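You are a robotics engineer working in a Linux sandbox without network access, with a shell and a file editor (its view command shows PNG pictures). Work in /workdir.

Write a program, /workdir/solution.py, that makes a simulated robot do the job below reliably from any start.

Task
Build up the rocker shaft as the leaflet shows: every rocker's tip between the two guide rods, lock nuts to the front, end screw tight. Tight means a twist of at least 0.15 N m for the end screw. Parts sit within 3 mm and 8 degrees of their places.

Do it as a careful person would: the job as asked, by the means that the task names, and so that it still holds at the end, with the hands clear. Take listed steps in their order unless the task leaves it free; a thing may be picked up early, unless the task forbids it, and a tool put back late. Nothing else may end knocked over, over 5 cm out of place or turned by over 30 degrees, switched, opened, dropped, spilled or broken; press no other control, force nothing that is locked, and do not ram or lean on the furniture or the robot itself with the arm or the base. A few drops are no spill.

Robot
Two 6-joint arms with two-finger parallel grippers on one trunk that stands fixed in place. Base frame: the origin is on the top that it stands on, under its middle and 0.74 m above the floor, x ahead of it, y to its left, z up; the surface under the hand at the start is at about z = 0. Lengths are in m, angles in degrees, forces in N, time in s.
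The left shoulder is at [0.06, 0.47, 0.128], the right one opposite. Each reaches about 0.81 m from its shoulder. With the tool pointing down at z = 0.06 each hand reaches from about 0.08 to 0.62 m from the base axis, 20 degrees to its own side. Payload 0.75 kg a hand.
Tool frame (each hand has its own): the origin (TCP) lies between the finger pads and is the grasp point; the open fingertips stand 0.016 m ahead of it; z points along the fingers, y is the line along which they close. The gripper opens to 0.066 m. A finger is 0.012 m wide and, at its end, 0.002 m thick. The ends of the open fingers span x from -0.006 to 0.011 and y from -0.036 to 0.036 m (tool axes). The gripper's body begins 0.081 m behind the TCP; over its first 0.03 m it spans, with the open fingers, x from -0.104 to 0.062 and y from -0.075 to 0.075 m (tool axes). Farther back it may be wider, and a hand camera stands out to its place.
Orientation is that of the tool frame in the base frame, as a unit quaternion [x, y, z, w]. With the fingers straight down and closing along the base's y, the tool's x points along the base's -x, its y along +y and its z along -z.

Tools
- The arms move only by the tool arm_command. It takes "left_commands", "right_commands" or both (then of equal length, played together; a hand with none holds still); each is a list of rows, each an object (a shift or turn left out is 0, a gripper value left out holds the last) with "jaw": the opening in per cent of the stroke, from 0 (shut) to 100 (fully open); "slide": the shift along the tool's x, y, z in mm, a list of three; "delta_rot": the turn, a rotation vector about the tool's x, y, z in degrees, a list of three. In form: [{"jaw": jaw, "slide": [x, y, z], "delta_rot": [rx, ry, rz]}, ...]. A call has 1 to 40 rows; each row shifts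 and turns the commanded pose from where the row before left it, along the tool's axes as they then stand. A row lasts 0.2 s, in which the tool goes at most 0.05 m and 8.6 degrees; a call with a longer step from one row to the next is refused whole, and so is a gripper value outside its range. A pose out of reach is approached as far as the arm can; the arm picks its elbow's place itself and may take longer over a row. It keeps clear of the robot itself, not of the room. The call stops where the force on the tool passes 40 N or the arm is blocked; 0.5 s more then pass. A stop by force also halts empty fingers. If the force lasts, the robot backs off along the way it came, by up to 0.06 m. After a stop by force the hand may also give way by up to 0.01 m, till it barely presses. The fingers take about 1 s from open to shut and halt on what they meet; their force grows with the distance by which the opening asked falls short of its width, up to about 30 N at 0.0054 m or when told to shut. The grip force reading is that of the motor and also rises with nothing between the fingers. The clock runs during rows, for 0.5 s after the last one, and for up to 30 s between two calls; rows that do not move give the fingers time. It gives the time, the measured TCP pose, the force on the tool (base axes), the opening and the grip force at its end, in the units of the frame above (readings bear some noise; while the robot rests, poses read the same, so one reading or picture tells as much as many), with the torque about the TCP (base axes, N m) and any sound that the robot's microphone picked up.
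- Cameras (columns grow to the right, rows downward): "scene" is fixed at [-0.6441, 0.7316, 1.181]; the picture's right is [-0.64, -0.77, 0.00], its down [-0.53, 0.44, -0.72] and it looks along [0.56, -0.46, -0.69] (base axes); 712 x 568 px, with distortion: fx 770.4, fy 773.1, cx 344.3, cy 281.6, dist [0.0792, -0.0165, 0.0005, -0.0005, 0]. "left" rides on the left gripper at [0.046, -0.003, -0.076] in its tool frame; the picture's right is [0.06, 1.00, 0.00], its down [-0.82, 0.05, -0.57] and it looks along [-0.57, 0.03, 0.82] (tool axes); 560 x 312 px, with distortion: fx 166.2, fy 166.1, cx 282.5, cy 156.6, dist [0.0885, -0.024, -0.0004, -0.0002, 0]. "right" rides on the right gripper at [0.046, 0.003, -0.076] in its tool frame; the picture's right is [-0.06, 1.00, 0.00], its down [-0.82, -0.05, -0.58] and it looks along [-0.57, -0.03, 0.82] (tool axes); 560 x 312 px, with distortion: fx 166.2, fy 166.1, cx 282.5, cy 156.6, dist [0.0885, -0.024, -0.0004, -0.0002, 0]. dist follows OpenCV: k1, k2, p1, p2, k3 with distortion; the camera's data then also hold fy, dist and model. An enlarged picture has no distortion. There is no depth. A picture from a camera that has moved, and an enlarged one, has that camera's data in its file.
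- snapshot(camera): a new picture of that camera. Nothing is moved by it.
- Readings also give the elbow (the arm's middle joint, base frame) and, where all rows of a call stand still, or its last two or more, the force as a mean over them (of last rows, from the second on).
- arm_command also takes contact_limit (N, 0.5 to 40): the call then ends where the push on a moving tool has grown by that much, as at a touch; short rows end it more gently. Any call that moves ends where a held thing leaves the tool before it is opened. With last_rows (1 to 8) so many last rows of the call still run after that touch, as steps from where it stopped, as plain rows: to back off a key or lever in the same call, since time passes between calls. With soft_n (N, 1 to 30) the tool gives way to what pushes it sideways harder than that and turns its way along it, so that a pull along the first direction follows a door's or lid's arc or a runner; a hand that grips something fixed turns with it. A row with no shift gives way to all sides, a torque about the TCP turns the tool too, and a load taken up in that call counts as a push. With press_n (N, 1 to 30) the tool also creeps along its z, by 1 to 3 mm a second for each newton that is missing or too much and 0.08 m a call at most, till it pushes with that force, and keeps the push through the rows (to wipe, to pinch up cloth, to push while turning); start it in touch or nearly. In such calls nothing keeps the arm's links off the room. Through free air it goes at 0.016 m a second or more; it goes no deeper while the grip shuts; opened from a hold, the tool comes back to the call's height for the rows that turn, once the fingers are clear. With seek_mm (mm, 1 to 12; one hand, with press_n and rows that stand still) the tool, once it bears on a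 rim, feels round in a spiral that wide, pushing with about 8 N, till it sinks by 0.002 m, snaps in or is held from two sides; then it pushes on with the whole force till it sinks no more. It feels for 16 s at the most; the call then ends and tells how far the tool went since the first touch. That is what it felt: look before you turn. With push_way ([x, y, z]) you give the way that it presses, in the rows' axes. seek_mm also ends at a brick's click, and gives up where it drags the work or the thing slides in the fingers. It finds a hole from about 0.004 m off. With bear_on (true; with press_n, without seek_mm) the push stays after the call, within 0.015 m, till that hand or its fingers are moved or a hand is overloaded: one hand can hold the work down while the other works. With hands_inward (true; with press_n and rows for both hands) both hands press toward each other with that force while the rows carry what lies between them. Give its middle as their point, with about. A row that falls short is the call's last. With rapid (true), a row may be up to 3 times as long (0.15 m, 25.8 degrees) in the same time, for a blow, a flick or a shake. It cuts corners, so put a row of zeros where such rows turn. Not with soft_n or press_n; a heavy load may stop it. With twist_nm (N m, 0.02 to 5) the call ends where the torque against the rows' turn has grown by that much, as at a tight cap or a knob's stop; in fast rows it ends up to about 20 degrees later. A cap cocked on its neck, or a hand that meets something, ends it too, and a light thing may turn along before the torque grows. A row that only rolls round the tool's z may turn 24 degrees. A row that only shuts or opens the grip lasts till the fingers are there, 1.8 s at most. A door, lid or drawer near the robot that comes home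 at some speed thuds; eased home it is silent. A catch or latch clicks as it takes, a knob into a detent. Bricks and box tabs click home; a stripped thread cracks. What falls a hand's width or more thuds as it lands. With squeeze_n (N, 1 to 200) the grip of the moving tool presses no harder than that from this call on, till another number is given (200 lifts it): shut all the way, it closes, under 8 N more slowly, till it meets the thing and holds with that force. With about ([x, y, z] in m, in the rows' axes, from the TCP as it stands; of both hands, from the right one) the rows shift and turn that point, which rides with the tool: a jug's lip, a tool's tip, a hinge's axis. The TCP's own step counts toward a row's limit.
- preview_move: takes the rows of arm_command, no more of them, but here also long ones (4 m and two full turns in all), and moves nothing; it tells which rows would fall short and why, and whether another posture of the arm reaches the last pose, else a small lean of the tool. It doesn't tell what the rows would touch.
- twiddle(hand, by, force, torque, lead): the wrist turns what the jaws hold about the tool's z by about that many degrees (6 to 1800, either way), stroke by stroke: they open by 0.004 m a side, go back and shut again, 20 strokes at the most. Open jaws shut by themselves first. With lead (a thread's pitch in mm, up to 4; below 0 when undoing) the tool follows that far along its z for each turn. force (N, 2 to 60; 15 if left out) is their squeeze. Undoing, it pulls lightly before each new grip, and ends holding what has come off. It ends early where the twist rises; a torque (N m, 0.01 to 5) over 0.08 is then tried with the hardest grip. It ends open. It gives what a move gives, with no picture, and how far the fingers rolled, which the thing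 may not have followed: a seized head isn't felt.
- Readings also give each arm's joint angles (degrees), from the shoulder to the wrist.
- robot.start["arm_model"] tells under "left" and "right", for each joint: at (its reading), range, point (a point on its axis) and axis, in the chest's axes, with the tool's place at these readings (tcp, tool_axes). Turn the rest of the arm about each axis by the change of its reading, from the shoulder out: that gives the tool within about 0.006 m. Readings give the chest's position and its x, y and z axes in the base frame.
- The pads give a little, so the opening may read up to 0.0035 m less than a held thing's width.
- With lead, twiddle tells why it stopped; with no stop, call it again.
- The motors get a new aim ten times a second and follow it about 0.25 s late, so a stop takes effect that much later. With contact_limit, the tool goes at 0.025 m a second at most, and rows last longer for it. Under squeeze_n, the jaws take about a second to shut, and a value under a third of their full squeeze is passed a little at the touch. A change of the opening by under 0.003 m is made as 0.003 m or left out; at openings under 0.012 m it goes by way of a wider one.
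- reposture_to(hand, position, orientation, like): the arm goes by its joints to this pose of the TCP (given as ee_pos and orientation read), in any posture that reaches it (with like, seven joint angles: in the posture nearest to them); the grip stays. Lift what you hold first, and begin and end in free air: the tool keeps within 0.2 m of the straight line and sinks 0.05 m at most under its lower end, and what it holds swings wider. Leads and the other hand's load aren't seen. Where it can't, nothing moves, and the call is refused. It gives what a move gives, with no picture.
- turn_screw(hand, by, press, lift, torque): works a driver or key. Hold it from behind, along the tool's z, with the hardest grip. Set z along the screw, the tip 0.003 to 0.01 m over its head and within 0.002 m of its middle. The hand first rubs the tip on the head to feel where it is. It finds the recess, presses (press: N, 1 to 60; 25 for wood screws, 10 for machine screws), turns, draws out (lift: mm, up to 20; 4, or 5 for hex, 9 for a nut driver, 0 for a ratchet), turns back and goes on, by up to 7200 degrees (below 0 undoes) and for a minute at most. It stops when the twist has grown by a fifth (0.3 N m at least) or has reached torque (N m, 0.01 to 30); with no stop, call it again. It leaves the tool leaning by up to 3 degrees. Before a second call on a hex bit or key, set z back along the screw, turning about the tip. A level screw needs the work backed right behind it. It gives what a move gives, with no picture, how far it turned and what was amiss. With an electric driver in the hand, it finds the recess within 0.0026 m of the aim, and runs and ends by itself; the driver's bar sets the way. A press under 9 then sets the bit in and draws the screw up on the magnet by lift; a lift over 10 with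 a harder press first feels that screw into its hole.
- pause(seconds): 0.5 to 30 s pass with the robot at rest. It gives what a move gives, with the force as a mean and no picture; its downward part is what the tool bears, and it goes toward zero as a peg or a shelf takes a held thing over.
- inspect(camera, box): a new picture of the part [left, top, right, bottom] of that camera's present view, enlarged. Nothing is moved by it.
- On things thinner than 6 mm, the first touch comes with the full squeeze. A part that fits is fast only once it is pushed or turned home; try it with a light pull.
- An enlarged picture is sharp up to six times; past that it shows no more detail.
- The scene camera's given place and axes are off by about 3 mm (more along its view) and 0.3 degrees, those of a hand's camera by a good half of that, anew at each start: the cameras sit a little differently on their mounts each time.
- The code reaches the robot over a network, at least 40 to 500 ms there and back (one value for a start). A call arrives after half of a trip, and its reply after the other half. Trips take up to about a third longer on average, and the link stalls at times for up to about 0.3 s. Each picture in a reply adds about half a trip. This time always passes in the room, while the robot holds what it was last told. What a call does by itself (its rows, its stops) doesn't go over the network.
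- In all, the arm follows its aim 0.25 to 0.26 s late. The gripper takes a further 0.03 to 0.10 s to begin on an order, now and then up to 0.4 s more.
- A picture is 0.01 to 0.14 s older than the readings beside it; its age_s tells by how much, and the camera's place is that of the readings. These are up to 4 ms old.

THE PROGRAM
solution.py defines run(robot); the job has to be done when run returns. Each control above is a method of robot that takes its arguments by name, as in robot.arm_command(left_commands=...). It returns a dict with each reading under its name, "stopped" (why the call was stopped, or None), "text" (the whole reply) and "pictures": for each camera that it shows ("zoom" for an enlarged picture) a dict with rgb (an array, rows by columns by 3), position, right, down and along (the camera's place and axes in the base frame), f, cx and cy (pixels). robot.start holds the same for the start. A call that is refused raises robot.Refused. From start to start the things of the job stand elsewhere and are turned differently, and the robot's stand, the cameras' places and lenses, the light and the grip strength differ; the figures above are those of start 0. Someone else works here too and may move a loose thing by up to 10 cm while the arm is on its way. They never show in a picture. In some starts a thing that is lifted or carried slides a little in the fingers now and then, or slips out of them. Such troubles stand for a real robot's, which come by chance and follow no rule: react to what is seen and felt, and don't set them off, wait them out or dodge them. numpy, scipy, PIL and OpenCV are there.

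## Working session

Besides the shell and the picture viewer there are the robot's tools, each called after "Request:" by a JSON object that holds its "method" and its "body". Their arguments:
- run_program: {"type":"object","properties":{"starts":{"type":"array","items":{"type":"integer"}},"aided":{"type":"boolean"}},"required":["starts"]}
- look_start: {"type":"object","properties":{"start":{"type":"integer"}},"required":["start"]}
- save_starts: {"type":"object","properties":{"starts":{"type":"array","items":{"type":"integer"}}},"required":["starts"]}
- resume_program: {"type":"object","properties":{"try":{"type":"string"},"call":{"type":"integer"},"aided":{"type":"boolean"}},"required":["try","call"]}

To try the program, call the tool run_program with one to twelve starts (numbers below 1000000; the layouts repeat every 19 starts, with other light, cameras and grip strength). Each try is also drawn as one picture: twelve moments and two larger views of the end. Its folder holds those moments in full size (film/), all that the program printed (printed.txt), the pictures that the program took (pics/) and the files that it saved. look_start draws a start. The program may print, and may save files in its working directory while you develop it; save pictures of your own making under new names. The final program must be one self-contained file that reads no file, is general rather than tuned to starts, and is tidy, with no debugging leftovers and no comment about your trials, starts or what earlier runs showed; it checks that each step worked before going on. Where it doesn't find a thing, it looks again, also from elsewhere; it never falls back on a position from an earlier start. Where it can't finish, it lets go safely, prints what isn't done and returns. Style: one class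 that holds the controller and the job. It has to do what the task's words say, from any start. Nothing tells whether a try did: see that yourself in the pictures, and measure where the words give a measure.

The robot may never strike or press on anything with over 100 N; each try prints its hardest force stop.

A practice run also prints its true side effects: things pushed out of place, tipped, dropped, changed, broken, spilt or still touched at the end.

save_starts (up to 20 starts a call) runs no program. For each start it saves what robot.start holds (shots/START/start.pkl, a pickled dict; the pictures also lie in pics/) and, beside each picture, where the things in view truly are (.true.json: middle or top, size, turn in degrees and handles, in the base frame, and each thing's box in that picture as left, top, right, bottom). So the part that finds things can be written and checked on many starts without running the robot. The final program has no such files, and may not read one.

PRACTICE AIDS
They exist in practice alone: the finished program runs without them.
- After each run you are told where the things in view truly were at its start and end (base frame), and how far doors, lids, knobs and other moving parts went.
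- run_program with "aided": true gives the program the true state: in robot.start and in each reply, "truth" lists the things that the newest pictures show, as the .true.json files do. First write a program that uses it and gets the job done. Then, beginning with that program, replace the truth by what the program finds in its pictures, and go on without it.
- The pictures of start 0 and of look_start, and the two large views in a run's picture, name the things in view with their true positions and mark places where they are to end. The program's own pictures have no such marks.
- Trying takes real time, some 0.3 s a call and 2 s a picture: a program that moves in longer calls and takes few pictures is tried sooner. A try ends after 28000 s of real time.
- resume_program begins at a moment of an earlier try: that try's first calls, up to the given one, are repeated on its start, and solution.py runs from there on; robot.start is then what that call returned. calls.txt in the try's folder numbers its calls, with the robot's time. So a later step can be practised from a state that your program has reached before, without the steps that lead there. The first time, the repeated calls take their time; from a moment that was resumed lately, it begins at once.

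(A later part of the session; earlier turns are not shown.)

```bash
cd /workdir; cat dev/src/b_est.py
```

```text
class ShaftBuilder:
    """The controller and the job."""

    class Failed(Exception):
        """A step that could not be done."""

    def __init__(self, robot):
        self.robot = robot
        self.reply = robot.start
        self.covariance = np.zeros((0, 0))
        self.bodies = [self.new_body('trunk', (0, 0, 0))]
        self.jig = None
        self.stack = []
        self.lost_at = None
        self.key_home = None
        self.lifts = {}
        self.witness = None
        self.arms = {hand: self.new_arm(hand) for hand in SIDE}

    # What is known: the arms' calibration and the bodies' poses.

    def new_state(self, sigmas):
        first = len(self.covariance)
        self.covariance = block_diag(self.covariance, np.diag(np.square(sigmas)))
        return np.arange(first, len(self.covariance))

    def new_arm(self, hand):
        p, R = self.read_pose(hand)
        position, axes = self.read_camera(self.robot.start['pictures'][hand])
        q = inverse(hand, p, R)
        return Record(hand=hand, cal=np.zeros(len(ARM_SIGMA)), state=self.new_state(ARM_SIGMA),
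                      mount=(R.T @ (position - p), R.T @ axes), lens=self.robot.start['pictures'][hand],
                      command=None, aimed=None, last_seen=q, lag=np.zeros(6), play=np.zeros(6), jaw=STROKE)

    def read_pose(self, hand):
        return (np.array(self.reply[hand + '_ee_pos']) * 1000,
                Rotation.from_quat(self.reply[hand + '_orientation']).as_matrix())

    @staticmethod
    def read_camera(picture):
        axes = np.array([picture['right'], picture['down'], picture['along']]).T
        return np.array(picture['position']) * 1000, Rotation.from_matrix(axes).as_matrix()

    def joints(self, hand):
        """The joint readings, in the finer form that the reading of the pose gives."""
        if hand not in self.reply:
            q = inverse(hand, *self.read_pose(hand))
            read = np.delete(self.reply[hand + '_joint angles'], 2)
            self.reply[hand] = q if q is not None and np.abs(q - read).max() < 1 else read
        return self.reply[hand]

    def opening(self, hand):
        return self.reply[hand + '_gripper_width'] * 1000

    def tool(self, hand, q=None, cal=None):
        """Where the tool truly is at these joint readings."""
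        q = self.joints(hand) if q is None else q
        cal = self.arms[hand].cal if cal is None else cal
        p, R, _ = forward(hand, q + cal[OFFSET] + cal[WOBBLE])
        return p + cal[BASE], R

    def camera(self, hand, q=None, cal=None):
        cal = self.arms[hand].cal if cal is None else cal
        p, R = self.tool(hand, q, cal)
        position, axes = self.arms[hand].mount
        return p + R @ (position + cal[MOUNT_SHIFT]), R @ from_rotvec(cal[MOUNT_TURN]) @ axes

    def reach(self, hand, p, R, spare=0.):
        """Joint readings that truly put the tool there, or None if the arm can't."""
        cal = self.arms[hand].cal
        q = inverse(hand, p - cal[BASE], R)
        if q is None:
            return None
        q = wrap(q - cal[OFFSET] - cal[WOBBLE])
        return q if (q > JOINT_MIN + spare).all() and (q < JOINT_MAX - spare).all() else None

    def pose(self, body):
        """A body's pose is kept in the base frame, or in the frame of the tool that holds it."""
        if body.hand is None:
            return body.p, body.R
        p, R = self.tool(body.hand)
        return p + R @ body.p, R @ body.R

    @staticmethod
    def new_body(kind, p, yaw=0.):
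        return Record(kind=kind, form=SHAPES[kind], p=np.array(p, float), R=turn(2, yaw),
                      hand=None, state=None, mounted=False)

    def limbs(self, hand):
        """A hand as bodies that stand in the way: two fingers, then the palm."""
        fingers = [Record(form=SHAPES['finger'], p=np.array([0, sign * self.opening(hand) / 2, 0]),
                          R=np.diag([1., sign, 1.]), hand=hand) for sign in (1, -1)]
        return fingers + [Record(form=SHAPES['palm'], p=np.zeros(3), R=np.eye(3), hand=hand)]

    def doubt(self, body, sigmas, axes=np.eye(3)):
        """Forgets how well a body was known; sigmas are shifts and turns about the given axes."""
        if body.state is None:
            body.state = self.new_state(np.zeros(6))
        self.covariance[body.state] = self.covariance[:, body.state] = 0
        frame = block_diag(axes, axes)
        self.covariance[np.ix_(body.state, body.state)] = frame @ np.diag(np.square(sigmas)) @ frame.T

    def keep(self, body, shift=20.):
        """Takes a body that stands on the table into the model."""
        self.doubt(body, [shift, shift] + ON_TABLE[2:])
        self.bodies.append(body)

    def correct(self, change):
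        for arm in self.arms.values():
            arm.cal += change[arm.state]
        for body in self.bodies:
            if body.state is not None:
                body.p = body.p + change[body.state[:3]]
                body.R = from_rotvec(change[body.state[3:]]) @ body.R

    def remember(self):
        return (self.covariance.copy(), [(arm, arm.cal.copy()) for arm in self.arms.values()],
                [(body, body.p, body.R) for body in self.bodies])

    def go_back_to(self, memory):
        covariance, arms, bodies = memory
        self.covariance, self.bodies = covariance.copy(), [body for body, _, _ in bodies]
        for arm, cal in arms:
            arm.cal = cal.copy()
        for body, p, R in bodies:
            body.p, body.R = p, R

    def forget(self, body):
        self.bodies = [other for other in self.bodies if other is not body]

    def loose(self, *kinds):
        """The parts that lie on the table, all or of the given kinds."""
        return [body for body in self.bodies
                if body.kind in (kinds or ORDER) and body.hand is None and not body.mounted]

    def the(self, kind):
        return next((body for body in self.bodies if body.kind == kind), None)

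    def held(self, hand):
        return next((body for body in self.bodies if body.hand == hand), None)

    def knows(self, body):
        return any(body is other for other in self.bodies)

    def age_wobble(self, arm, q):
        """The part of the error that belongs to one posture fades as the arm leaves it."""
        travel = np.linalg.norm(q - arm.last_seen)
        if travel > 0.3:
            kept, state = 0.95 * np.exp(-travel / 25), arm.state[WOBBLE]
            arm.cal[WOBBLE] *= kept
            self.covariance[state] *= kept
            self.covariance[:, state] *= kept
            self.covariance[state, state] += (1 - kept ** 2) * WOBBLE_SIGMA ** 2
            arm.last_seen = q

    def twists(self, frame, hand):
        """How the tool's or the camera's frame moves with each number of the arm's calibration."""
        arm = self.arms[hand]
        p, R = frame(hand)
        result = np.zeros((6, len(self.covariance)))
        for k, step in zip(arm.state, np.eye(len(arm.cal)) * 1e-3):
            moved, turned = frame(hand, cal=arm.cal + step)
            spin = (turned @ R.T)[[2, 0, 1], [1, 2, 0]] / 1e-3
            result[:, k] = np.r_[(moved - p) / 1e-3 - np.cross(spin, p), spin]
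        return result

    def body_twists(self, body):
        """How a body moves with each number of the model."""
        motion, axes = np.zeros((6, len(self.covariance))), np.eye(3)
        if body.hand:
            motion, axes = self.twists(self.tool, body.hand), self.tool(body.hand)[1]
        if body.state is not None:
            p, spins = self.pose(body)[0], np.radians(axes)
            motion[:, body.state] += np.block([[axes, np.cross(p, spins.T).T], [np.zeros((3, 3)), spins]])
        return motion

    def allow_slip(self, body):
        """A held body may have shifted a little, and swung about the fingertips."""
        slip = np.eye(6)
        slip[:3, 3:] = np.radians(np.cross(np.eye(3), body.p - FINGERTIP).T)
        self.covariance[np.ix_(body.state, body.state)] += slip * np.square(SLIP) @ slip.T

    def touches(self, body, point, seat, height):
        """Corrects the model by a touch: this point of a held body is as high as the seat's top."""
        motion = self.body_twists(body) - self.body_twists(seat)
        rate = motion[2] + np.cross(motion[3:].T, point)[:, 2]
        spread = self.covariance @ rate
        gain = spread / (rate @ spread + 0.2 ** 2)
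        self.correct(gain * (height - point[2]))
        self.covariance -= np.outer(gain, spread)

    # Seeing.

    def photograph(self, hand, box):
        picture = self.robot.inspect(camera=hand, box=[int(round(v)) for v in box])['pictures']['zoom']
        return self.new_view(hand, picture)

    def look_at(self, hand, point, radius):
        """An enlarged picture of what lies within the radius of a point."""
        lens = self.arms[hand].lens
        eye, axes = self.camera(hand)
        local = (point - eye) @ axes
        local[2] = max(local[2], 0.3 * np.linalg.norm(local))
        matrix = np.array([[lens['f'], 0, lens['cx']], [0, lens.get('fy', lens['f']), lens['cy']], [0, 0, 1]])
        middle = cv2.projectPoints(local[None], np.zeros(3), np.zeros(3), matrix, np.array(lens['dist']))[0].ravel()
        size = np.array(lens['rgb'].shape[1::-1])
        half = size * np.clip(lens['f'] * radius * np.linalg.norm(local) / local[2] ** 2 / size[1], 1 / 12, 1 / 2)
        middle = np.clip(middle, half, size - half)
        return self.photograph(hand, np.r_[middle - half, middle + half])

    def new_view(self, hand, picture):
        for arm in self.arms.values():
            self.age_wobble(arm, self.joints(arm.hand))
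        rgb = picture['rgb'].astype(np.float32)
        image = np.sqrt(rgb + 8) * 11 / np.sqrt(np.clip(np.median(rgb), 70, 200) + 8)
        return Record(hand=hand, limbs=self.limbs(hand)[:2] + self.limbs(OTHER[hand]), rgb=rgb, image=image, fields={},
                      smooth=cv2.GaussianBlur(image, (0, 0), 0.9), focal=picture['f'],
                      centre=np.array([picture['cx'], picture['cy']]), size=np.array(rgb.shape[1::-1]))

    def project(self, view, points):
        eye, axes = self.camera(view.hand)
        local = (points - eye) @ axes
        return view.centre + view.focal * local[..., :2] / np.maximum(local[..., 2:], 1)

    def on_level(self, view, pixels, z):
        """The points at height z that these pixels show."""
        eye, axes = self.camera(view.hand)
        flat = (np.array(pixels, float) - view.centre) / view.focal
        rays = np.concatenate([flat, np.ones_like(flat[..., :1])], -1) @ axes.T
        return eye + rays * (z - eye[2]) / np.minimum(rays[..., 2:], -0.2)

    def behind(self, view, points, body, margin):
        p, R = self.pose(body)
        local = (np.vstack([self.camera(view.hand)[0], points]) - p) @ R
        return np.any([blocks_view(solid, local[0], local[1:], margin) for solid in body.form.solids], 0)

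    def behind_hands(self, view, points, margin=1.5):
        return np.any([self.behind(view, points, limb, margin) for limb in view.limbs], 0)

    def visible(self, view, points, owner=None):
        pixels = self.project(view, points)
        seen = ((pixels > 3) & (pixels < view.size - 4)).all(1)
        if not seen.any():
            return seen
        seen &= ~self.behind_hands(view, points)
        for body in self.bodies:
            if body is not owner and not (owner and body.kind == owner.kind == 'jig'):
                seen &= ~self.behind(view, points, body, 0.2)
        return seen & ~self.behind(view, points, owner, -0.45) if owner else seen

    def edges(self, view, body, fine=False, spacing=5., heights=(-np.inf, np.inf)):
        """The edges that a body should show in a picture, about spacing pixels apart."""
        p, R = self.pose(body)
        eye, axes = self.camera(view.hand)
        pixel = max((p + R[:, 2] * min(body.form.height, heights[1]) - eye) @ axes[:, 2], 20) / view.focal
        points, tangents, loops = shape_edges(body.form, (eye - p) @ R, spacing / view.focal, fine and pixel < 0.24)
        wanted = (points[:, 2] > heights[0]) & (points[:, 2] < heights[1])
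        seen = wanted & self.visible(view, p + points @ R.T, body)
        local, points, tangents = points[seen], p + points[seen] @ R.T, tangents[seen] @ R.T
        pixels = self.project(view, points)
        normals = (self.project(view, points + 0.01 * tangents) - pixels)[:, ::-1] * [-1, 1]
        normals /= np.linalg.norm(normals, axis=1, keepdims=True) + 1e-12
        return Record(local=local, points=points, pixels=pixels, normals=normals, loops=loops[seen],
                      share=seen.sum() / max(wanted.sum(), 1), pixel=pixel)

    def match(self, view, edges, radius, angles=(0,), scales=(1,)):
        """Slides edges over the picture, up to radius pixels; gives the best score and place."""
        if len(edges.pixels) < 8:
            return 0., edges.pixels
        blur = int(np.clip(round(0.55 / edges.pixel), 1, 4))
        if blur not in view.fields:
            view.fields[blur] = edge_field(view.image, blur)
        steps = np.arange(-(radius // blur), radius // blur + 1) * blur * 1.
        shifts = np.stack(np.meshgrid(steps, steps), -1).reshape(-1, 1, 2)
        shifts = shifts[np.linalg.norm(shifts[:, 0], axis=1) <= radius + 0.5]
        middle, best = edges.pixels.mean(0), (-1., None)
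        for angle, scale in product(angles, scales):
            spin = turn(2, angle)[:2, :2].T
            pixels = middle + (edges.pixels - middle) @ spin * scale
            scores = np.concatenate([edge_strength(view.fields[blur], pixels + some, edges.normals @ spin).mean(1)
                                     for some in np.array_split(shifts, len(shifts) // 8000 + 1)])
            if scores.max() > best[0]:
                best = scores.max(), pixels + shifts[scores.argmax(), 0]
        return best

    def fit(self, view, bodies, matched=(), reach=4.):
        """Corrects the whole model from the edges of these bodies (iterated Kalman update).

        matched: (body, edges, pixels) that match gave; the fit sets out from those.
        """
        size = len(self.covariance)
        change = np.zeros(size)
        for stage in [None] * (3 if matched else 0) + [reach, reach, reach * 0.6, 2., 1.5, 1.5]:
            camera_twists = self.twists(self.camera, view.hand)
            information, pull = np.zeros((size, size)), np.zeros(size)
            for body, edges, offsets, weights in self.observe(view, bodies, matched, stage):
                normal, gradient = self.edge_equations(view, edges, offsets, weights)
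                motion = self.body_twists(body) - camera_twists
                information += motion.T @ normal @ motion
                pull += motion.T @ (gradient + normal @ motion @ change)
            gain = self.covariance @ np.linalg.inv(np.eye(size) + information @ self.covariance)
            self.correct(gain @ pull - change)
            change = gain @ pull
        self.covariance = (gain + gain.T) / 2

    def observe(self, view, bodies, matched, reach):
        if reach is None:
            for body, edges, pixels in matched:
                p, R = self.pose(body)
                edges.points = p + edges.local @ R.T
                offsets = ((pixels - self.project(view, edges.points)) * edges.normals).sum(1)
                yield body, edges, offsets, np.ones(len(offsets))
            return
        for body in bodies:
            edges = self.edges(view, body, fine=reach <= 2)
            if len(edges.points) >= 8:
                offsets, weights = measure_edges(view.smooth, edges.pixels, edges.normals, max(reach, 1.5))
                yield body, edges, offsets, weights / (1 + (offsets / (0.5 * reach)) ** 2)

    def edge_equations(self, view, edges, offsets, weights):
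        """Normal equations for a body's twist, allowing for a small bias in each loop of edges."""
        eye, axes = self.camera(view.hand)
        local = (edges.points - eye) @ axes
        depthwise = -(edges.normals * local[:, :2]).sum(1) / local[:, 2]
        rate = view.focal / local[:, 2:] * np.c_[edges.normals, depthwise] @ axes.T
        loops = edges.loops[:, None] == np.unique(edges.loops)
        biases = np.c_[loops, loops * edges.normals[:, :1], loops * edges.normals[:, 1:]]
        sigmas = np.repeat([0.4 + 0.12 / edges.pixel, 0.25 + 0.03 / edges.pixel], [loops.shape[1], 2 * loops.shape[1]])
        design = np.c_[rate, np.cross(edges.points, rate), biases]
        normal, gradient = design.T * weights @ design, design.T @ (weights * offsets)
        share = normal[:6, 6:] @ np.linalg.inv(normal[6:, 6:] + np.diag(sigmas ** -2.))
        return normal[:6, :6] - share @ normal[6:, :6], gradient[:6] - share @ gradient[6:]

    def agreement(self, view, body):
        """The share of a body's edges that are found where the model has them."""
        edges = self.edges(view, body)
        if len(edges.points) < 8:
            return 0.
        slack = 1 + 0.35 / edges.pixel
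        offsets, weights = measure_edges(view.smooth, edges.pixels, edges.normals, 2 * slack)
        return np.mean((np.abs(offsets) < slack) & (weights > 0.2))
```

```bash
cd /workdir; cat dev/src/c_find.py
```

```text
    # Finding things.

    def track(self, view, bodies=None):
        """Finds known bodies again and corrects the model; gives those found and those gone."""
        camera_twists = self.twists(self.camera, view.hand)
        matched, gone = [], []
        for body in self.loose(*ORDER, 'block') + [self.jig] if bodies is None else bodies:
            edges = self.edges(view, body)
            if edges.share < (0.6 if bodies is None and not body.mounted else 0.02) or len(edges.points) < 15:
                continue
            if body.hand:
                self.allow_slip(body)
            motion = self.body_twists(body) - camera_twists
            shift = motion[:3] + np.cross(motion[3:].T, edges.points.mean(0)).T
            sigma = np.sqrt(np.linalg.eigvalsh(shift @ self.covariance @ shift.T)[-1])
            angles = (0,) if body.kind in ROUND + ('jig', 'key') else (0, -4, 4, -8, 8)
            score, pixels = self.match(view, edges, min(1.5 + 3 * sigma, 20) / edges.pixel, angles)
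            if not body.mounted and score < 0.8:
                shifted = self.match(view, edges, min(8 + 3 * sigma, 20) / edges.pixel, angles)
                if shifted[0] > max(score + 0.1, PLAIN_MATCH):
                    score, pixels = shifted
                    self.doubt(body, IN_HAND if body.hand else ON_TABLE)
            if score < PLAIN_MATCH:
                gone.append(body)
            else:
                matched.append((body, edges, pixels))
        found = [body for body, _, _ in matched]
        if found:
            self.fit(view, found, matched)
        return found, gone

    def round_spots(self, view):
        """Pixels with a rim or a ring of a part's size round them, on the table."""
        corners = self.on_level(view, view.size * [[0, 0], [1, 0], [0, 1], [1, 1]], 14)[:, :2]
        low, high = np.maximum(corners.min(0), TABLE[0]), np.minimum(corners.max(0), TABLE[1])
        if (high - low < 40).any():
            return []
        x, y = np.meshgrid(np.arange(low[0], high[0]), np.arange(low[1], high[1]))
        pixels = self.project(view, np.dstack([x, y, np.full(x.shape, 14.)]))
        field = edge_field(sample(view.smooth, pixels), 1)
        cells = np.dstack([x, y]) - low
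        score = np.max([np.mean([edge_strength(field, cells + radius * normal, normal)
                                 for normal in circle(1, corners=16)], 0) for radius in (9.7, 13.5)], 0)
        score *= ((pixels > 8) & (pixels < view.size - 8)).all(2)
        peaks = (score == cv2.dilate(score, np.ones((21, 21)))) & (score > 0.5)
        return pixels[peaks][np.argsort(-score[peaks])[:20]]

    def kinds_by_colour(self, view, pixel):
        """What the part round this pixel can be, by the colour of its top."""
        def ring(radius):
            return sample(view.rgb, self.project(view, level(circle(radius), 0) + self.on_level(view, pixel, 14)))

        table = np.median(np.r_[ring(32), ring(42)], 0)
        light, red, yellow = colour_of(np.median(ring(11.8), 0), table)
        if red > 0.3 and red > yellow + 0.15:
            return ['exhaust']
        if yellow > 0.33:
            return ['intake'] if np.mean(colour_of(ring(24), table)[2] > 0.3) > 0.06 else ['collar']
        if light < -0.3:
            return ['sleeve']
        return ['pedestal', 'cap'] if red + yellow > 0.07 else []

    def best_pose(self, view, kind, pixel):
        """The best match for a part of this kind with the middle of its top near the pixel."""
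        best = Record(score=0.)
        place = self.on_level(view, pixel, SHAPES[kind].height) * [1, 1, 0]
        for yaw in (0,) if kind in ROUND else range(0, 360, 12):
            body = self.new_body(kind, place, yaw)
            edges = self.edges(view, body, spacing=max(4, view.focal / np.linalg.norm(place - self.camera(view.hand)[0]) * 3))
            if edges.share > 0.65:
                score, pixels = self.match(view, edges, 6 / edges.pixel, (0,) if kind in ROUND else (-4, 0, 4))
                if score > best.score:
                    best = Record(score=score, body=body, edges=edges, pixels=pixels)
        return best

    def detect(self, view):
        """Takes the parts that are new in this picture into the model."""
        for pixel in self.round_spots(view):
            spot = self.on_level(view, pixel, 14)
            if not self.visible(view, spot[None] + 8 * UP)[0] or self.distance(spot[None], self.bodies)[0] < 7:
                continue
            options = [self.best_pose(view, kind, pixel) for kind in self.kinds_by_colour(view, pixel)]
            best = max(options, key=lambda option: option.score, default=Record(score=0.))
            if best.score > SURE_MATCH:
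                self.keep(best.body)
                self.fit(view, [best.body], [(best.body, best.edges, best.pixels)])

    def update(self, view):
        """Brings the model up to date with a picture of the table."""
        for body in self.track(view)[1]:
            if not body.mounted:
                self.lose(body)
        if not self.the('block'):
            self.detect_block(view)
        self.detect(view)

    def lose(self, body):
        """Drops a body that is not where it was from the model, with whatever stood in it."""
        self.lost_at = self.pose(body)[0] * [1, 1, 0]
        for gone in [body] + (self.loose('screw', 'key') if body.kind == 'block' else []):
            self.forget(gone)

    def wood_in(self, view):
        """The middle of a wooden top in the picture, or None."""
        light, red, yellow = colour_of(view.rgb, np.median(view.rgb, (0, 1)))
        wood = (light > -0.1) & (red > 0.12) & (red < 0.55) & (yellow > 0.22) & (yellow < 0.7)
        width = int(45 * view.focal / (self.camera(view.hand)[0][2] - 36))
        broad = cv2.blur(wood.astype(np.float32), (width, width), borderType=cv2.BORDER_CONSTANT) > 0.72
        return self.on_level(view, np.argwhere(broad).mean(0)[::-1], 36) if broad.any() else None

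    def detect_block(self, view):
        """Takes the block into the model, and with it the screw and the key unless they are in use."""
        middle = self.wood_in(view)
        if middle is None or (middle[:2] < TABLE[0]).any() or (middle[:2] > TABLE[1]).any():
            return
        view = self.look_at(view.hand, middle, 120)
        best = Record(score=0.)
        for yaw in range(0, 180, 6):
            block = self.new_body('block', middle * [1, 1, 0] - turn(2, yaw) @ SCREW_IN_BLOCK * [0.5, 0.5, 0], yaw)
            edges = self.edges(view, block, spacing=8)
            score, pixels = self.match(view, edges, 35 / edges.pixel, (-2, 0, 2))
            if edges.share > 0.6 and score > best.score:
                best = Record(score=score, body=block, edges=edges, pixels=pixels)
        if best.score < PLAIN_MATCH:
            return
        block = best.body
        self.keep(block)
        self.fit(view, [block], [(block, best.edges, best.pixels)])
        green = np.argwhere(colour_of(view.rgb, np.median(view.rgb, (0, 1)))[1] < -0.3)[:, ::-1]
        if not self.the('key') and len(green) < 50:
            self.forget(block)
            return
        if self.the('key'):
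            turned_round = block.R[:, 1] @ self.key_home[:, 1] < 0
        else:
            turned_round = (self.on_level(view, np.median(green, 0), 85) - block.p) @ block.R[:, 1] < -35
        if turned_round:
            block.p, block.R = block.p + block.R @ SCREW_IN_BLOCK * [1, 1, 0], block.R @ turn(2, 180)
            self.doubt(block, ON_TABLE)
        self.key_home = block.R
        for kind, place in (('screw', SCREW_IN_BLOCK), ('key', KEY_IN_BLOCK)):
            if not self.the(kind):
                self.keep(self.new_body(kind, block.p + block.R @ place, yaw_of(block.R)), 6)

    def find_shaft_top(self, view):
        """A stand-in for the jig with its shaft's top where the picture has it, or None."""
        eye, _ = self.camera(view.hand)
        pixel = (eye[2] - SHAFT_TOP) / view.focal
        normals = np.r_[circle(1), circle(1, corners=16)]
        rings = Record(pixels=view.size / 2 + np.r_[circle(9), circle(4, corners=16)] / pixel, normals=normals, pixel=pixel)
        score, pixels = self.match(view, rings, view.size[0] / 2, scales=np.geomspace(0.8, 1.3, 9))
        scale = pixels.std(0).mean() / rings.pixels.std(0).mean()
        top = eye + (self.on_level(view, pixels.mean(0), SHAFT_TOP) - eye) / scale
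        return self.new_body('jig', top - SHAFT_TOP * UP) if score > SURE_MATCH else None

    def fit_jig(self, view, stand_in):
        """Matches the jig's head and its foot apart, since the camera's tilt is not known yet."""
        def match(jig, heights, radius):
            edges = self.edges(view, stand_in, heights=heights)
            return jig, edges, self.match(view, edges, radius / edges.pixel, range(-6, 7, 3), (0.96, 1, 1.04))[1]

        yaws = [yaw_of(self.jig.R)] if self.jig else [a + b for a in (0, 15, -15, 30, -30, 45) for b in (0, 180, 90, 270)]
        for yaw in yaws:
            memory, stand_in.R = self.remember(), turn(2, yaw)
            jig = self.jig or self.new_body('jig', stand_in.p * [1, 1, 0], yaw)
            if jig is not self.jig:
                self.keep(jig, 30)
            self.fit(view, [jig], [match(jig, (215, 300), 2), match(jig, (-1, 15), 50)], reach=6)
            if self.agreement(view, jig) > 0.75:
                self.jig, jig.mounted = jig, True
                return True
            self.go_back_to(memory)
        return False

    def find_jig(self, hand):
        """Looks straight down on the shaft, which also gives the arm its first calibration."""
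        spots = [(x, y, 0) for y in (15, -60, 90) for x in (220, 160, 285)]
        for spot in ([self.jig.p] * 2 if self.jig else []) + spots:
            for radius in (240, 135):
                q = self.pose_above(hand, np.array(spot, float) + 420 * UP)
                if q is None:
                    break
                self.travel(hand, q)
                view = self.look_at(hand, np.array(spot, float), radius)
                stand_in = self.find_shaft_top(view)
                if stand_in is None:
                    break
                spot = stand_in.p
            else:
                if self.fit_jig(view, stand_in):
                    return
        raise self.Failed('the jig was not found')

    def pose_above(self, hand, eye):
        """Joint readings with the camera at the eye, looking down between the fingers."""
        for swing, lean in sorted(product(range(0, 50, 5), (33, 28, 38)), key=lambda way: way[0] + abs(way[1] - 33)):
            R = leaning(-SIDE[hand] * (90 + swing), lean)
            q = self.reach(hand, eye - R @ self.arms[hand].mount[0], R, 1)
            if q is not None:
                return q
        return None

    def find_leaflet(self):
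        """Finds the leaflet's stand, which the arms have to keep clear of, in the scene camera's picture."""
        picture = self.robot.start['pictures']['scene']
        eye, axes = self.read_camera(picture)
        rgb = picture['rgb'].astype(np.float32)
        rim, side = along_segments(np.stack([LEAFLET, np.roll(LEAFLET, -1, 0)], 1), np.ones(4), 0.1)
        onward = rim + (np.roll(LEAFLET, -1, 0) - LEAFLET)[side] / 100

        def pixels(points):
            local = (points - eye) @ axes
            flat = local[..., :2] / np.maximum(local[..., 2:], 1)
            flat *= 1 + picture['dist'][0] * np.sum(flat ** 2, -1, keepdims=True)
            return flat * picture['f'] + [picture['cx'], picture['cy']]

        def best_of(spots, yaw, field, gap):
            """An edge all round counts if it has paper inside, and more with the table before its foot."""
            R = turn(2, yaw)
            at, ahead, inside, before = (pixels(spots[:, None] + points @ R.T) for points in (
                rim, onward, rim + (LEAFLET.mean(0) - rim) * gap / 160, rim[side == 0] - [0, gap, 0]))
            normals = (ahead - at)[..., ::-1] * [-1, 1]
            edge = edge_strength(field, at, normals / np.linalg.norm(normals, axis=2, keepdims=True)) * sample(paper, inside)
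            scores = edge.mean(1) + 0.5 * (edge[:, side == 0] * sample(table, before)).mean(1)
            scores *= (eye - spots) @ R @ np.cross(LEAFLET[1] - LEAFLET[0], LEAFLET[2] - LEAFLET[1]) > 0
            return Record(score=scores.max(), p=spots[scores.argmax()], yaw=yaw)

        places = np.array(list(product(range(-400, 700, 20), range(-600, 601, 20), [0.])))
        background = np.median(sample(rgb, pixels(places[np.abs(places - [200, 0, 0]).max(1) < 250])), 0)
        light, red, yellow = colour_of(cv2.GaussianBlur(rgb, (0, 0), 1), background)
        paper, table = (np.pad(mask[1:-1, 1:-1], 1).astype(np.float32)
                        for mask in ((red + yellow > 0.12) & (light > -0.5), red + yellow < 0.12))
        coarse, fine = (edge_field(np.sqrt(rgb + 8), blur) for blur in (4, 1))
        guesses = sorted((best_of(places, yaw, coarse, 20) for yaw in range(0, 360, 6)), key=lambda guess: -guess.score)
        around = np.array(list(product(range(-36, 37, 3), range(-36, 37, 3), [0.])))
        best = max((best_of(guess.p + around, guess.yaw + more, fine, 8) for guess in guesses[:12] for more in range(-3, 4)),
                   key=lambda guess: guess.score)
        if best.score > 0.5:
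            self.bodies.append(self.new_body('leaflet', best.p, best.yaw))

    def missing(self):
        """The kinds of things that the job still needs and the model doesn't have."""
        wanted, known = ORDER + ['block', 'screw', 'key'], [body.kind for body in self.bodies]
        return [kind for kind in dict.fromkeys(wanted) if known.count(kind) < wanted.count(kind)]

    def look_over(self, hand, q):
        if q is not None:
            self.travel(hand, q, STROKE)
            for box in TILES:
                self.update(self.photograph(hand, box))

    def survey(self, x):
        """Both hands look the table over from high up, each from its own side."""
        for hand in SIDE:
            self.take_turn(hand)
            for y in (80, 220, 360):
                self.look_over(hand, self.reach(hand, np.array([x, SIDE[hand] * y, 330.]), leaning(-SIDE[hand] * 90, 22)))

    def search(self):
        """Looks for whatever is missing: first round the place where it was last, then everywhere."""
        if self.missing() and self.lost_at is not None:
            spot = self.lost_at
            hand = 'left' if spot[1] > 0 else 'right'
            for aside in ([0, 70, 0], [0, -50, 0]):
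                if self.missing() and not self.held(hand):
                    self.take_turn(hand)
                    self.look_over(hand, self.pose_above(hand, spot + SIDE[hand] * np.array(aside) + 400 * UP))
        for x in SURVEY_LINES:
            if self.missing():
                self.survey(x)
```

```bash
cd /workdir; cat dev/src/d_move.py
```

```text
    # Keeping clear.

    def distance(self, points, bodies):
        """A lower bound on each point's distance from these bodies."""
        nearest = np.full(len(points), 100.)
        for body in bodies:
            p, R = self.pose(body)
            local = (points - p) @ R
            for solid in body.form.solids:
                boxed = np.linalg.norm(np.maximum(np.maximum(solid.low - local, local - solid.high), 0), axis=1)
                close = boxed < nearest
                if close.any():
                    planar = (local[close] @ solid.planes[:, :3].T + solid.planes[:, 3]).max(1)
                    nearest[close] = np.minimum(nearest[close], np.where(boxed[close] > 0, np.maximum(planar, boxed[close]), planar))
        return nearest

    def clearance(self, hand, q, opening, ignore=(), beside=False):
        """How much more room than they need the hand, its load and the forearm have at this posture.

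        beside: the other hand stays where it is now.
        """
        p, R = self.tool(hand, q)
        finger = FINGER_POINTS + [0, opening / 2, 0]
        loads = [wire(solid, 12) @ body.R.T + body.p for body in self.bodies
                 if body.hand == hand and all(body is not other for other in ignore) for solid in body.form.solids]
        local = np.concatenate([finger, finger * [1, -1, 1], PALM_POINTS, *loads])
        needs = np.interp(local[:, 2], [-81, 0], [7, 2])
        wrist = p - R[:, 2] * WRIST_TO_TCP
        links = np.r_[np.linspace(p - R[:, 2] * 130, wrist, 4), np.linspace(wrist, forward(hand, q)[2], 10)]
        points, needs = np.r_[p + local @ R.T, links], np.r_[needs, np.full(len(links), 50.)]
        others = [body for body in self.bodies if body.hand != hand and all(body is not other for other in ignore)]
        room = self.distance(points, others + self.limbs(OTHER[hand]) * beside)
        return (np.minimum(room, points[:, 2]) - needs).min()

    def steps_between(self, hand, start, goal, shift, angle):
        middle = (start + goal) / 2
        poses = [forward(hand, q) for q in (start, (start + middle) / 2, middle, (middle + goal) / 2, goal)]
        return int(np.ceil(4 * max(max(np.linalg.norm(b[0] - a[0]) / shift, np.linalg.norm(to_rotvec(b[1] @ a[1].T)) / angle, 0.01)
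                                   for a, b in zip(poses, poses[1:]))))

    def route(self, hand, goal, opening):
        """Postures to pass through on a clear way to the goal."""
        start = self.joints(hand)
        ends = [(self.tool(hand, q)[0], self.clearance(hand, q, opening, beside=True) - 1) for q in (start, goal)]
        verdicts = {}

        def clear(a, b, margin):
            key = a.tobytes(), b.tobytes(), margin
            if key not in verdicts:
                postures = np.linspace(a, b, self.steps_between(hand, a, b, 18, 7) + 1)
                verdicts[key] = all(self.clearance(hand, q, opening, beside=True) > min(
                    margin, *(room + 0.15 * np.linalg.norm(self.tool(hand, q)[0] - p) for p, room in ends))
                    for q in postures[np.argsort(np.arange(len(postures)) % 4, kind='stable')])
            return verdicts[key]

        def raised(q):
            p, R = self.tool(hand, q)
            options = [self.reach(hand, p + rise * UP - back * R[:, 2], R) for rise in (40, 100, 180, 260) for back in (0, 60)]
            return [q] + [option for option in options if option is not None]

        def length(way):
            return np.linalg.norm(np.diff(way, axis=0) * [8, 7, 6, 2, 3, 0.7], axis=1).sum()

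        random = np.random.default_rng(0)
        high = np.clip((start + goal) / 2 * [1, 0, 0, 1, 0.5, 1] + [0, -10, 80, 0, 45, 0]
                       + random.normal(size=(12, 6)) * [12, 12, 15, 10, 15, 10], JOINT_MIN, JOINT_MAX)
        ways = [[start, a, *via, b, goal] for a, b in product(raised(start), raised(goal)) for via in [[]] + [[q] for q in high]]
        for margin, way in product((14, 7, 2), sorted(ways, key=length)):
            if all(clear(a, b, margin) for a, b in zip(way, way[1:])):
                return [b for a, b in zip(way, way[1:]) if b is not a]
        raise self.Failed('no clear way for the arm')

    # Moving.

    def rows_for(self, hand, commands):
        """Rows count in steps of 0.1 mm and 0.01 degrees, so each makes up for the rounding before it."""
        (p, R), rows = self.arms[hand].aimed, []
        for q in commands:
            goal, axes, _ = forward(hand, q)
            slide, spin = ((goal - p) @ R).round(1), to_rotvec(R.T @ axes).round(2)
            rows.append({'slide': slide.tolist(), 'delta_rot': spin.tolist()})
            p, R = p + R @ slide, R @ from_rotvec(spin)
        self.arms[hand].aimed = p, R
        return rows

    def lead(self, hand, q, direction):
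        """How far its command is ahead of each joint that moves in that direction."""
        arm, load = self.arms[hand], gravity_load(hand, q)
        return SAG * load + arm.lag + direction * (PLAY + PLAY_BY_LOAD * np.abs(load) + arm.play)

    def anchor(self, hand):
        """Rows go on from the last command, so a command that isn't known is set anew."""
        q = self.joints(hand)
        self.arms[hand].command = q + self.lead(hand, q, 0)
        self.arms[hand].aimed = p, R = forward(hand, self.arms[hand].command)[:2]
        self.reply = self.robot.reposture_to(hand=hand, position=(p / 1000).tolist(), like=np.insert(q, 2, 0).tolist(),
                                             orientation=Rotation.from_matrix(R).as_quat().tolist())

    def send(self, hand, commands):
        """Plays joint commands, one a row; tells whether they ran to their end."""
        arm = self.arms[hand]
        for first in range(0, len(commands), 40):
            batch = commands[first:first + 40]
            self.reply = self.robot.arm_command(**{hand + '_commands': self.rows_for(hand, batch)})
            arm.command = batch[-1]
            if self.reply['stopped'] or 'out of reach' in self.reply['text']:
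                arm.command = None
                return False
        return True

    def glide(self, hand, way, speed=30., learn=True):
        """Moves through these postures at up to speed mm a row, allowing for friction and sag.

        A joint only follows once its command leads it by its dead band, so each leg begins by
        taking that up. Where the joints then come to rest corrects the model of both.
        """
        arm = self.arms[hand]
        if arm.command is None:
            self.anchor(hand)
        q, commands = self.joints(hand), [arm.command]
        for goal in way:
            direction = np.sign(goal - q) * (np.abs(goal - q) > 0.08)
            first, last = (np.where(direction, end + self.lead(hand, end, direction), commands[-1]) for end in (q, goal))
            count = self.steps_between(hand, q, goal, speed, 6)
            shares = np.arange(1, count + 1) / count
            if count > 3:
                shares = np.r_[0.4 / count, shares[:-1], 1 - 0.4 / count, 1]
            commands += [np.minimum(first + (last - first) * share, JOINT_MAX + 1) for share in shares]
            q = goal
        done = self.send(hand, commands[1:] + commands[-1:])
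        if done and learn:
            short = np.clip(q - self.joints(hand), -0.6, 0.6)
            arm.lag += 0.3 * np.abs(direction) * short
            arm.play += 0.15 * direction * short
        return done

    def travel(self, hand, goal, opening=None):
        if opening is not None and abs(opening - self.arms[hand].jaw) > 1:
            self.set_jaws(hand, opening)
        if goal is None:
            raise self.Failed('a place is out of reach')
        if not self.glide(hand, self.route(hand, goal, self.opening(hand))):
            raise self.Failed('the arm was stopped on its way')

    def pose_error(self, hand, aim, q=None):
        """From the tool's pose to the aim: the shift of the aim's point of the tool and the turn, weighted."""
        p, R = self.tool(hand, q)
        return np.r_[aim.p + aim.R @ aim.point - p - R @ aim.point, to_rotvec(aim.R @ R.T)] * aim.weights

    def misfit(self, hand, aim):
        return np.linalg.norm(self.pose_error(hand, aim))

    def nudge(self, hand, aim, learn=True):
        """One short move toward an aim. Each joint that moves adds scatter, so only those that pay do."""
        q = self.joints(hand)
        error = self.pose_error(hand, aim, q)
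        rates = np.array([error - self.pose_error(hand, aim, q + step) for step in 0.5 * np.eye(6)]).T / 0.5
        options = []
        for chosen in (list(c) for count in range(1, 7) for c in combinations(range(6), count)):
            step = np.zeros(6)
            step[chosen] = np.linalg.lstsq(rates[:, chosen], error, rcond=1e-3)[0]
            step = np.clip(q + step, JOINT_MIN - 0.5, JOINT_MAX + 0.5) - q
            scatter = np.sum((rates * STEP_SCATTER)[:, chosen] ** 2) + 0.01 * step @ step
            options.append((np.sum((error - rates @ step) ** 2) + 0.5 * scatter, step))
        if not self.glide(hand, [q + min(options, key=lambda option: option[0])[1]], 4, learn):
            raise self.Failed('the arm was stopped')

    def settle(self, hand, aim, tolerance, tries=6, learn=True):
        """Brings the tool to an aim close by."""
        for _ in range(tries):
            if self.misfit(hand, aim) < tolerance:
                break
            self.nudge(hand, aim, learn)

    def slide(self, hand, aim, speed=10., learn=True):
        """Moves the tool to an aim along a straight line."""
        start = self.tool(hand)[0]
        count = int(np.linalg.norm(aim.p - start) / 45) + 1
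        way = [self.reach(hand, start + (aim.p - start) * (k + 1) / count, aim.R, -0.8) for k in range(count)]
        if any(q is None for q in way):
            raise self.Failed('a place is out of reach')
        if not self.glide(hand, way, speed, learn):
            raise self.Failed('the arm was stopped')

    def shift(self, hand, by, speed=10.):
        p, R = self.tool(hand)
        self.slide(hand, aim_at(p + by, R), speed)

    def roll(self, hand, angle):
        """Turns the last joint alone, which leaves the tool's axis where it is."""
        arm = self.arms[hand]
        if arm.command is None:
            self.anchor(hand)
        goal = arm.command - [0, 0, 0, 0, 0, SIDE[hand] * angle]
        return self.send(hand, [*np.linspace(arm.command, goal, int(abs(angle) / 22) + 2)[1:], goal])

    def set_jaws(self, hand, opening, **options):
        self.arms[hand].jaw = opening = float(np.clip(opening, 0, STROKE))
        self.reply = self.robot.arm_command(**{hand + '_commands': [{'jaw': 100 * opening / STROKE}]}, **options)

    def park(self, hand):
        self.travel(hand, self.reach(hand, np.array([220., SIDE[hand] * 360, 340]), leaning(-SIDE[hand] * 90, 22)))

    def take_turn(self, hand):
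        """Gets the other arm out of this one's way."""
        other = OTHER[hand]
        p = self.tool(other)[0]
        if p[1] * SIDE[other] < 320 or p[2] < 300:
            self.park(other)
```

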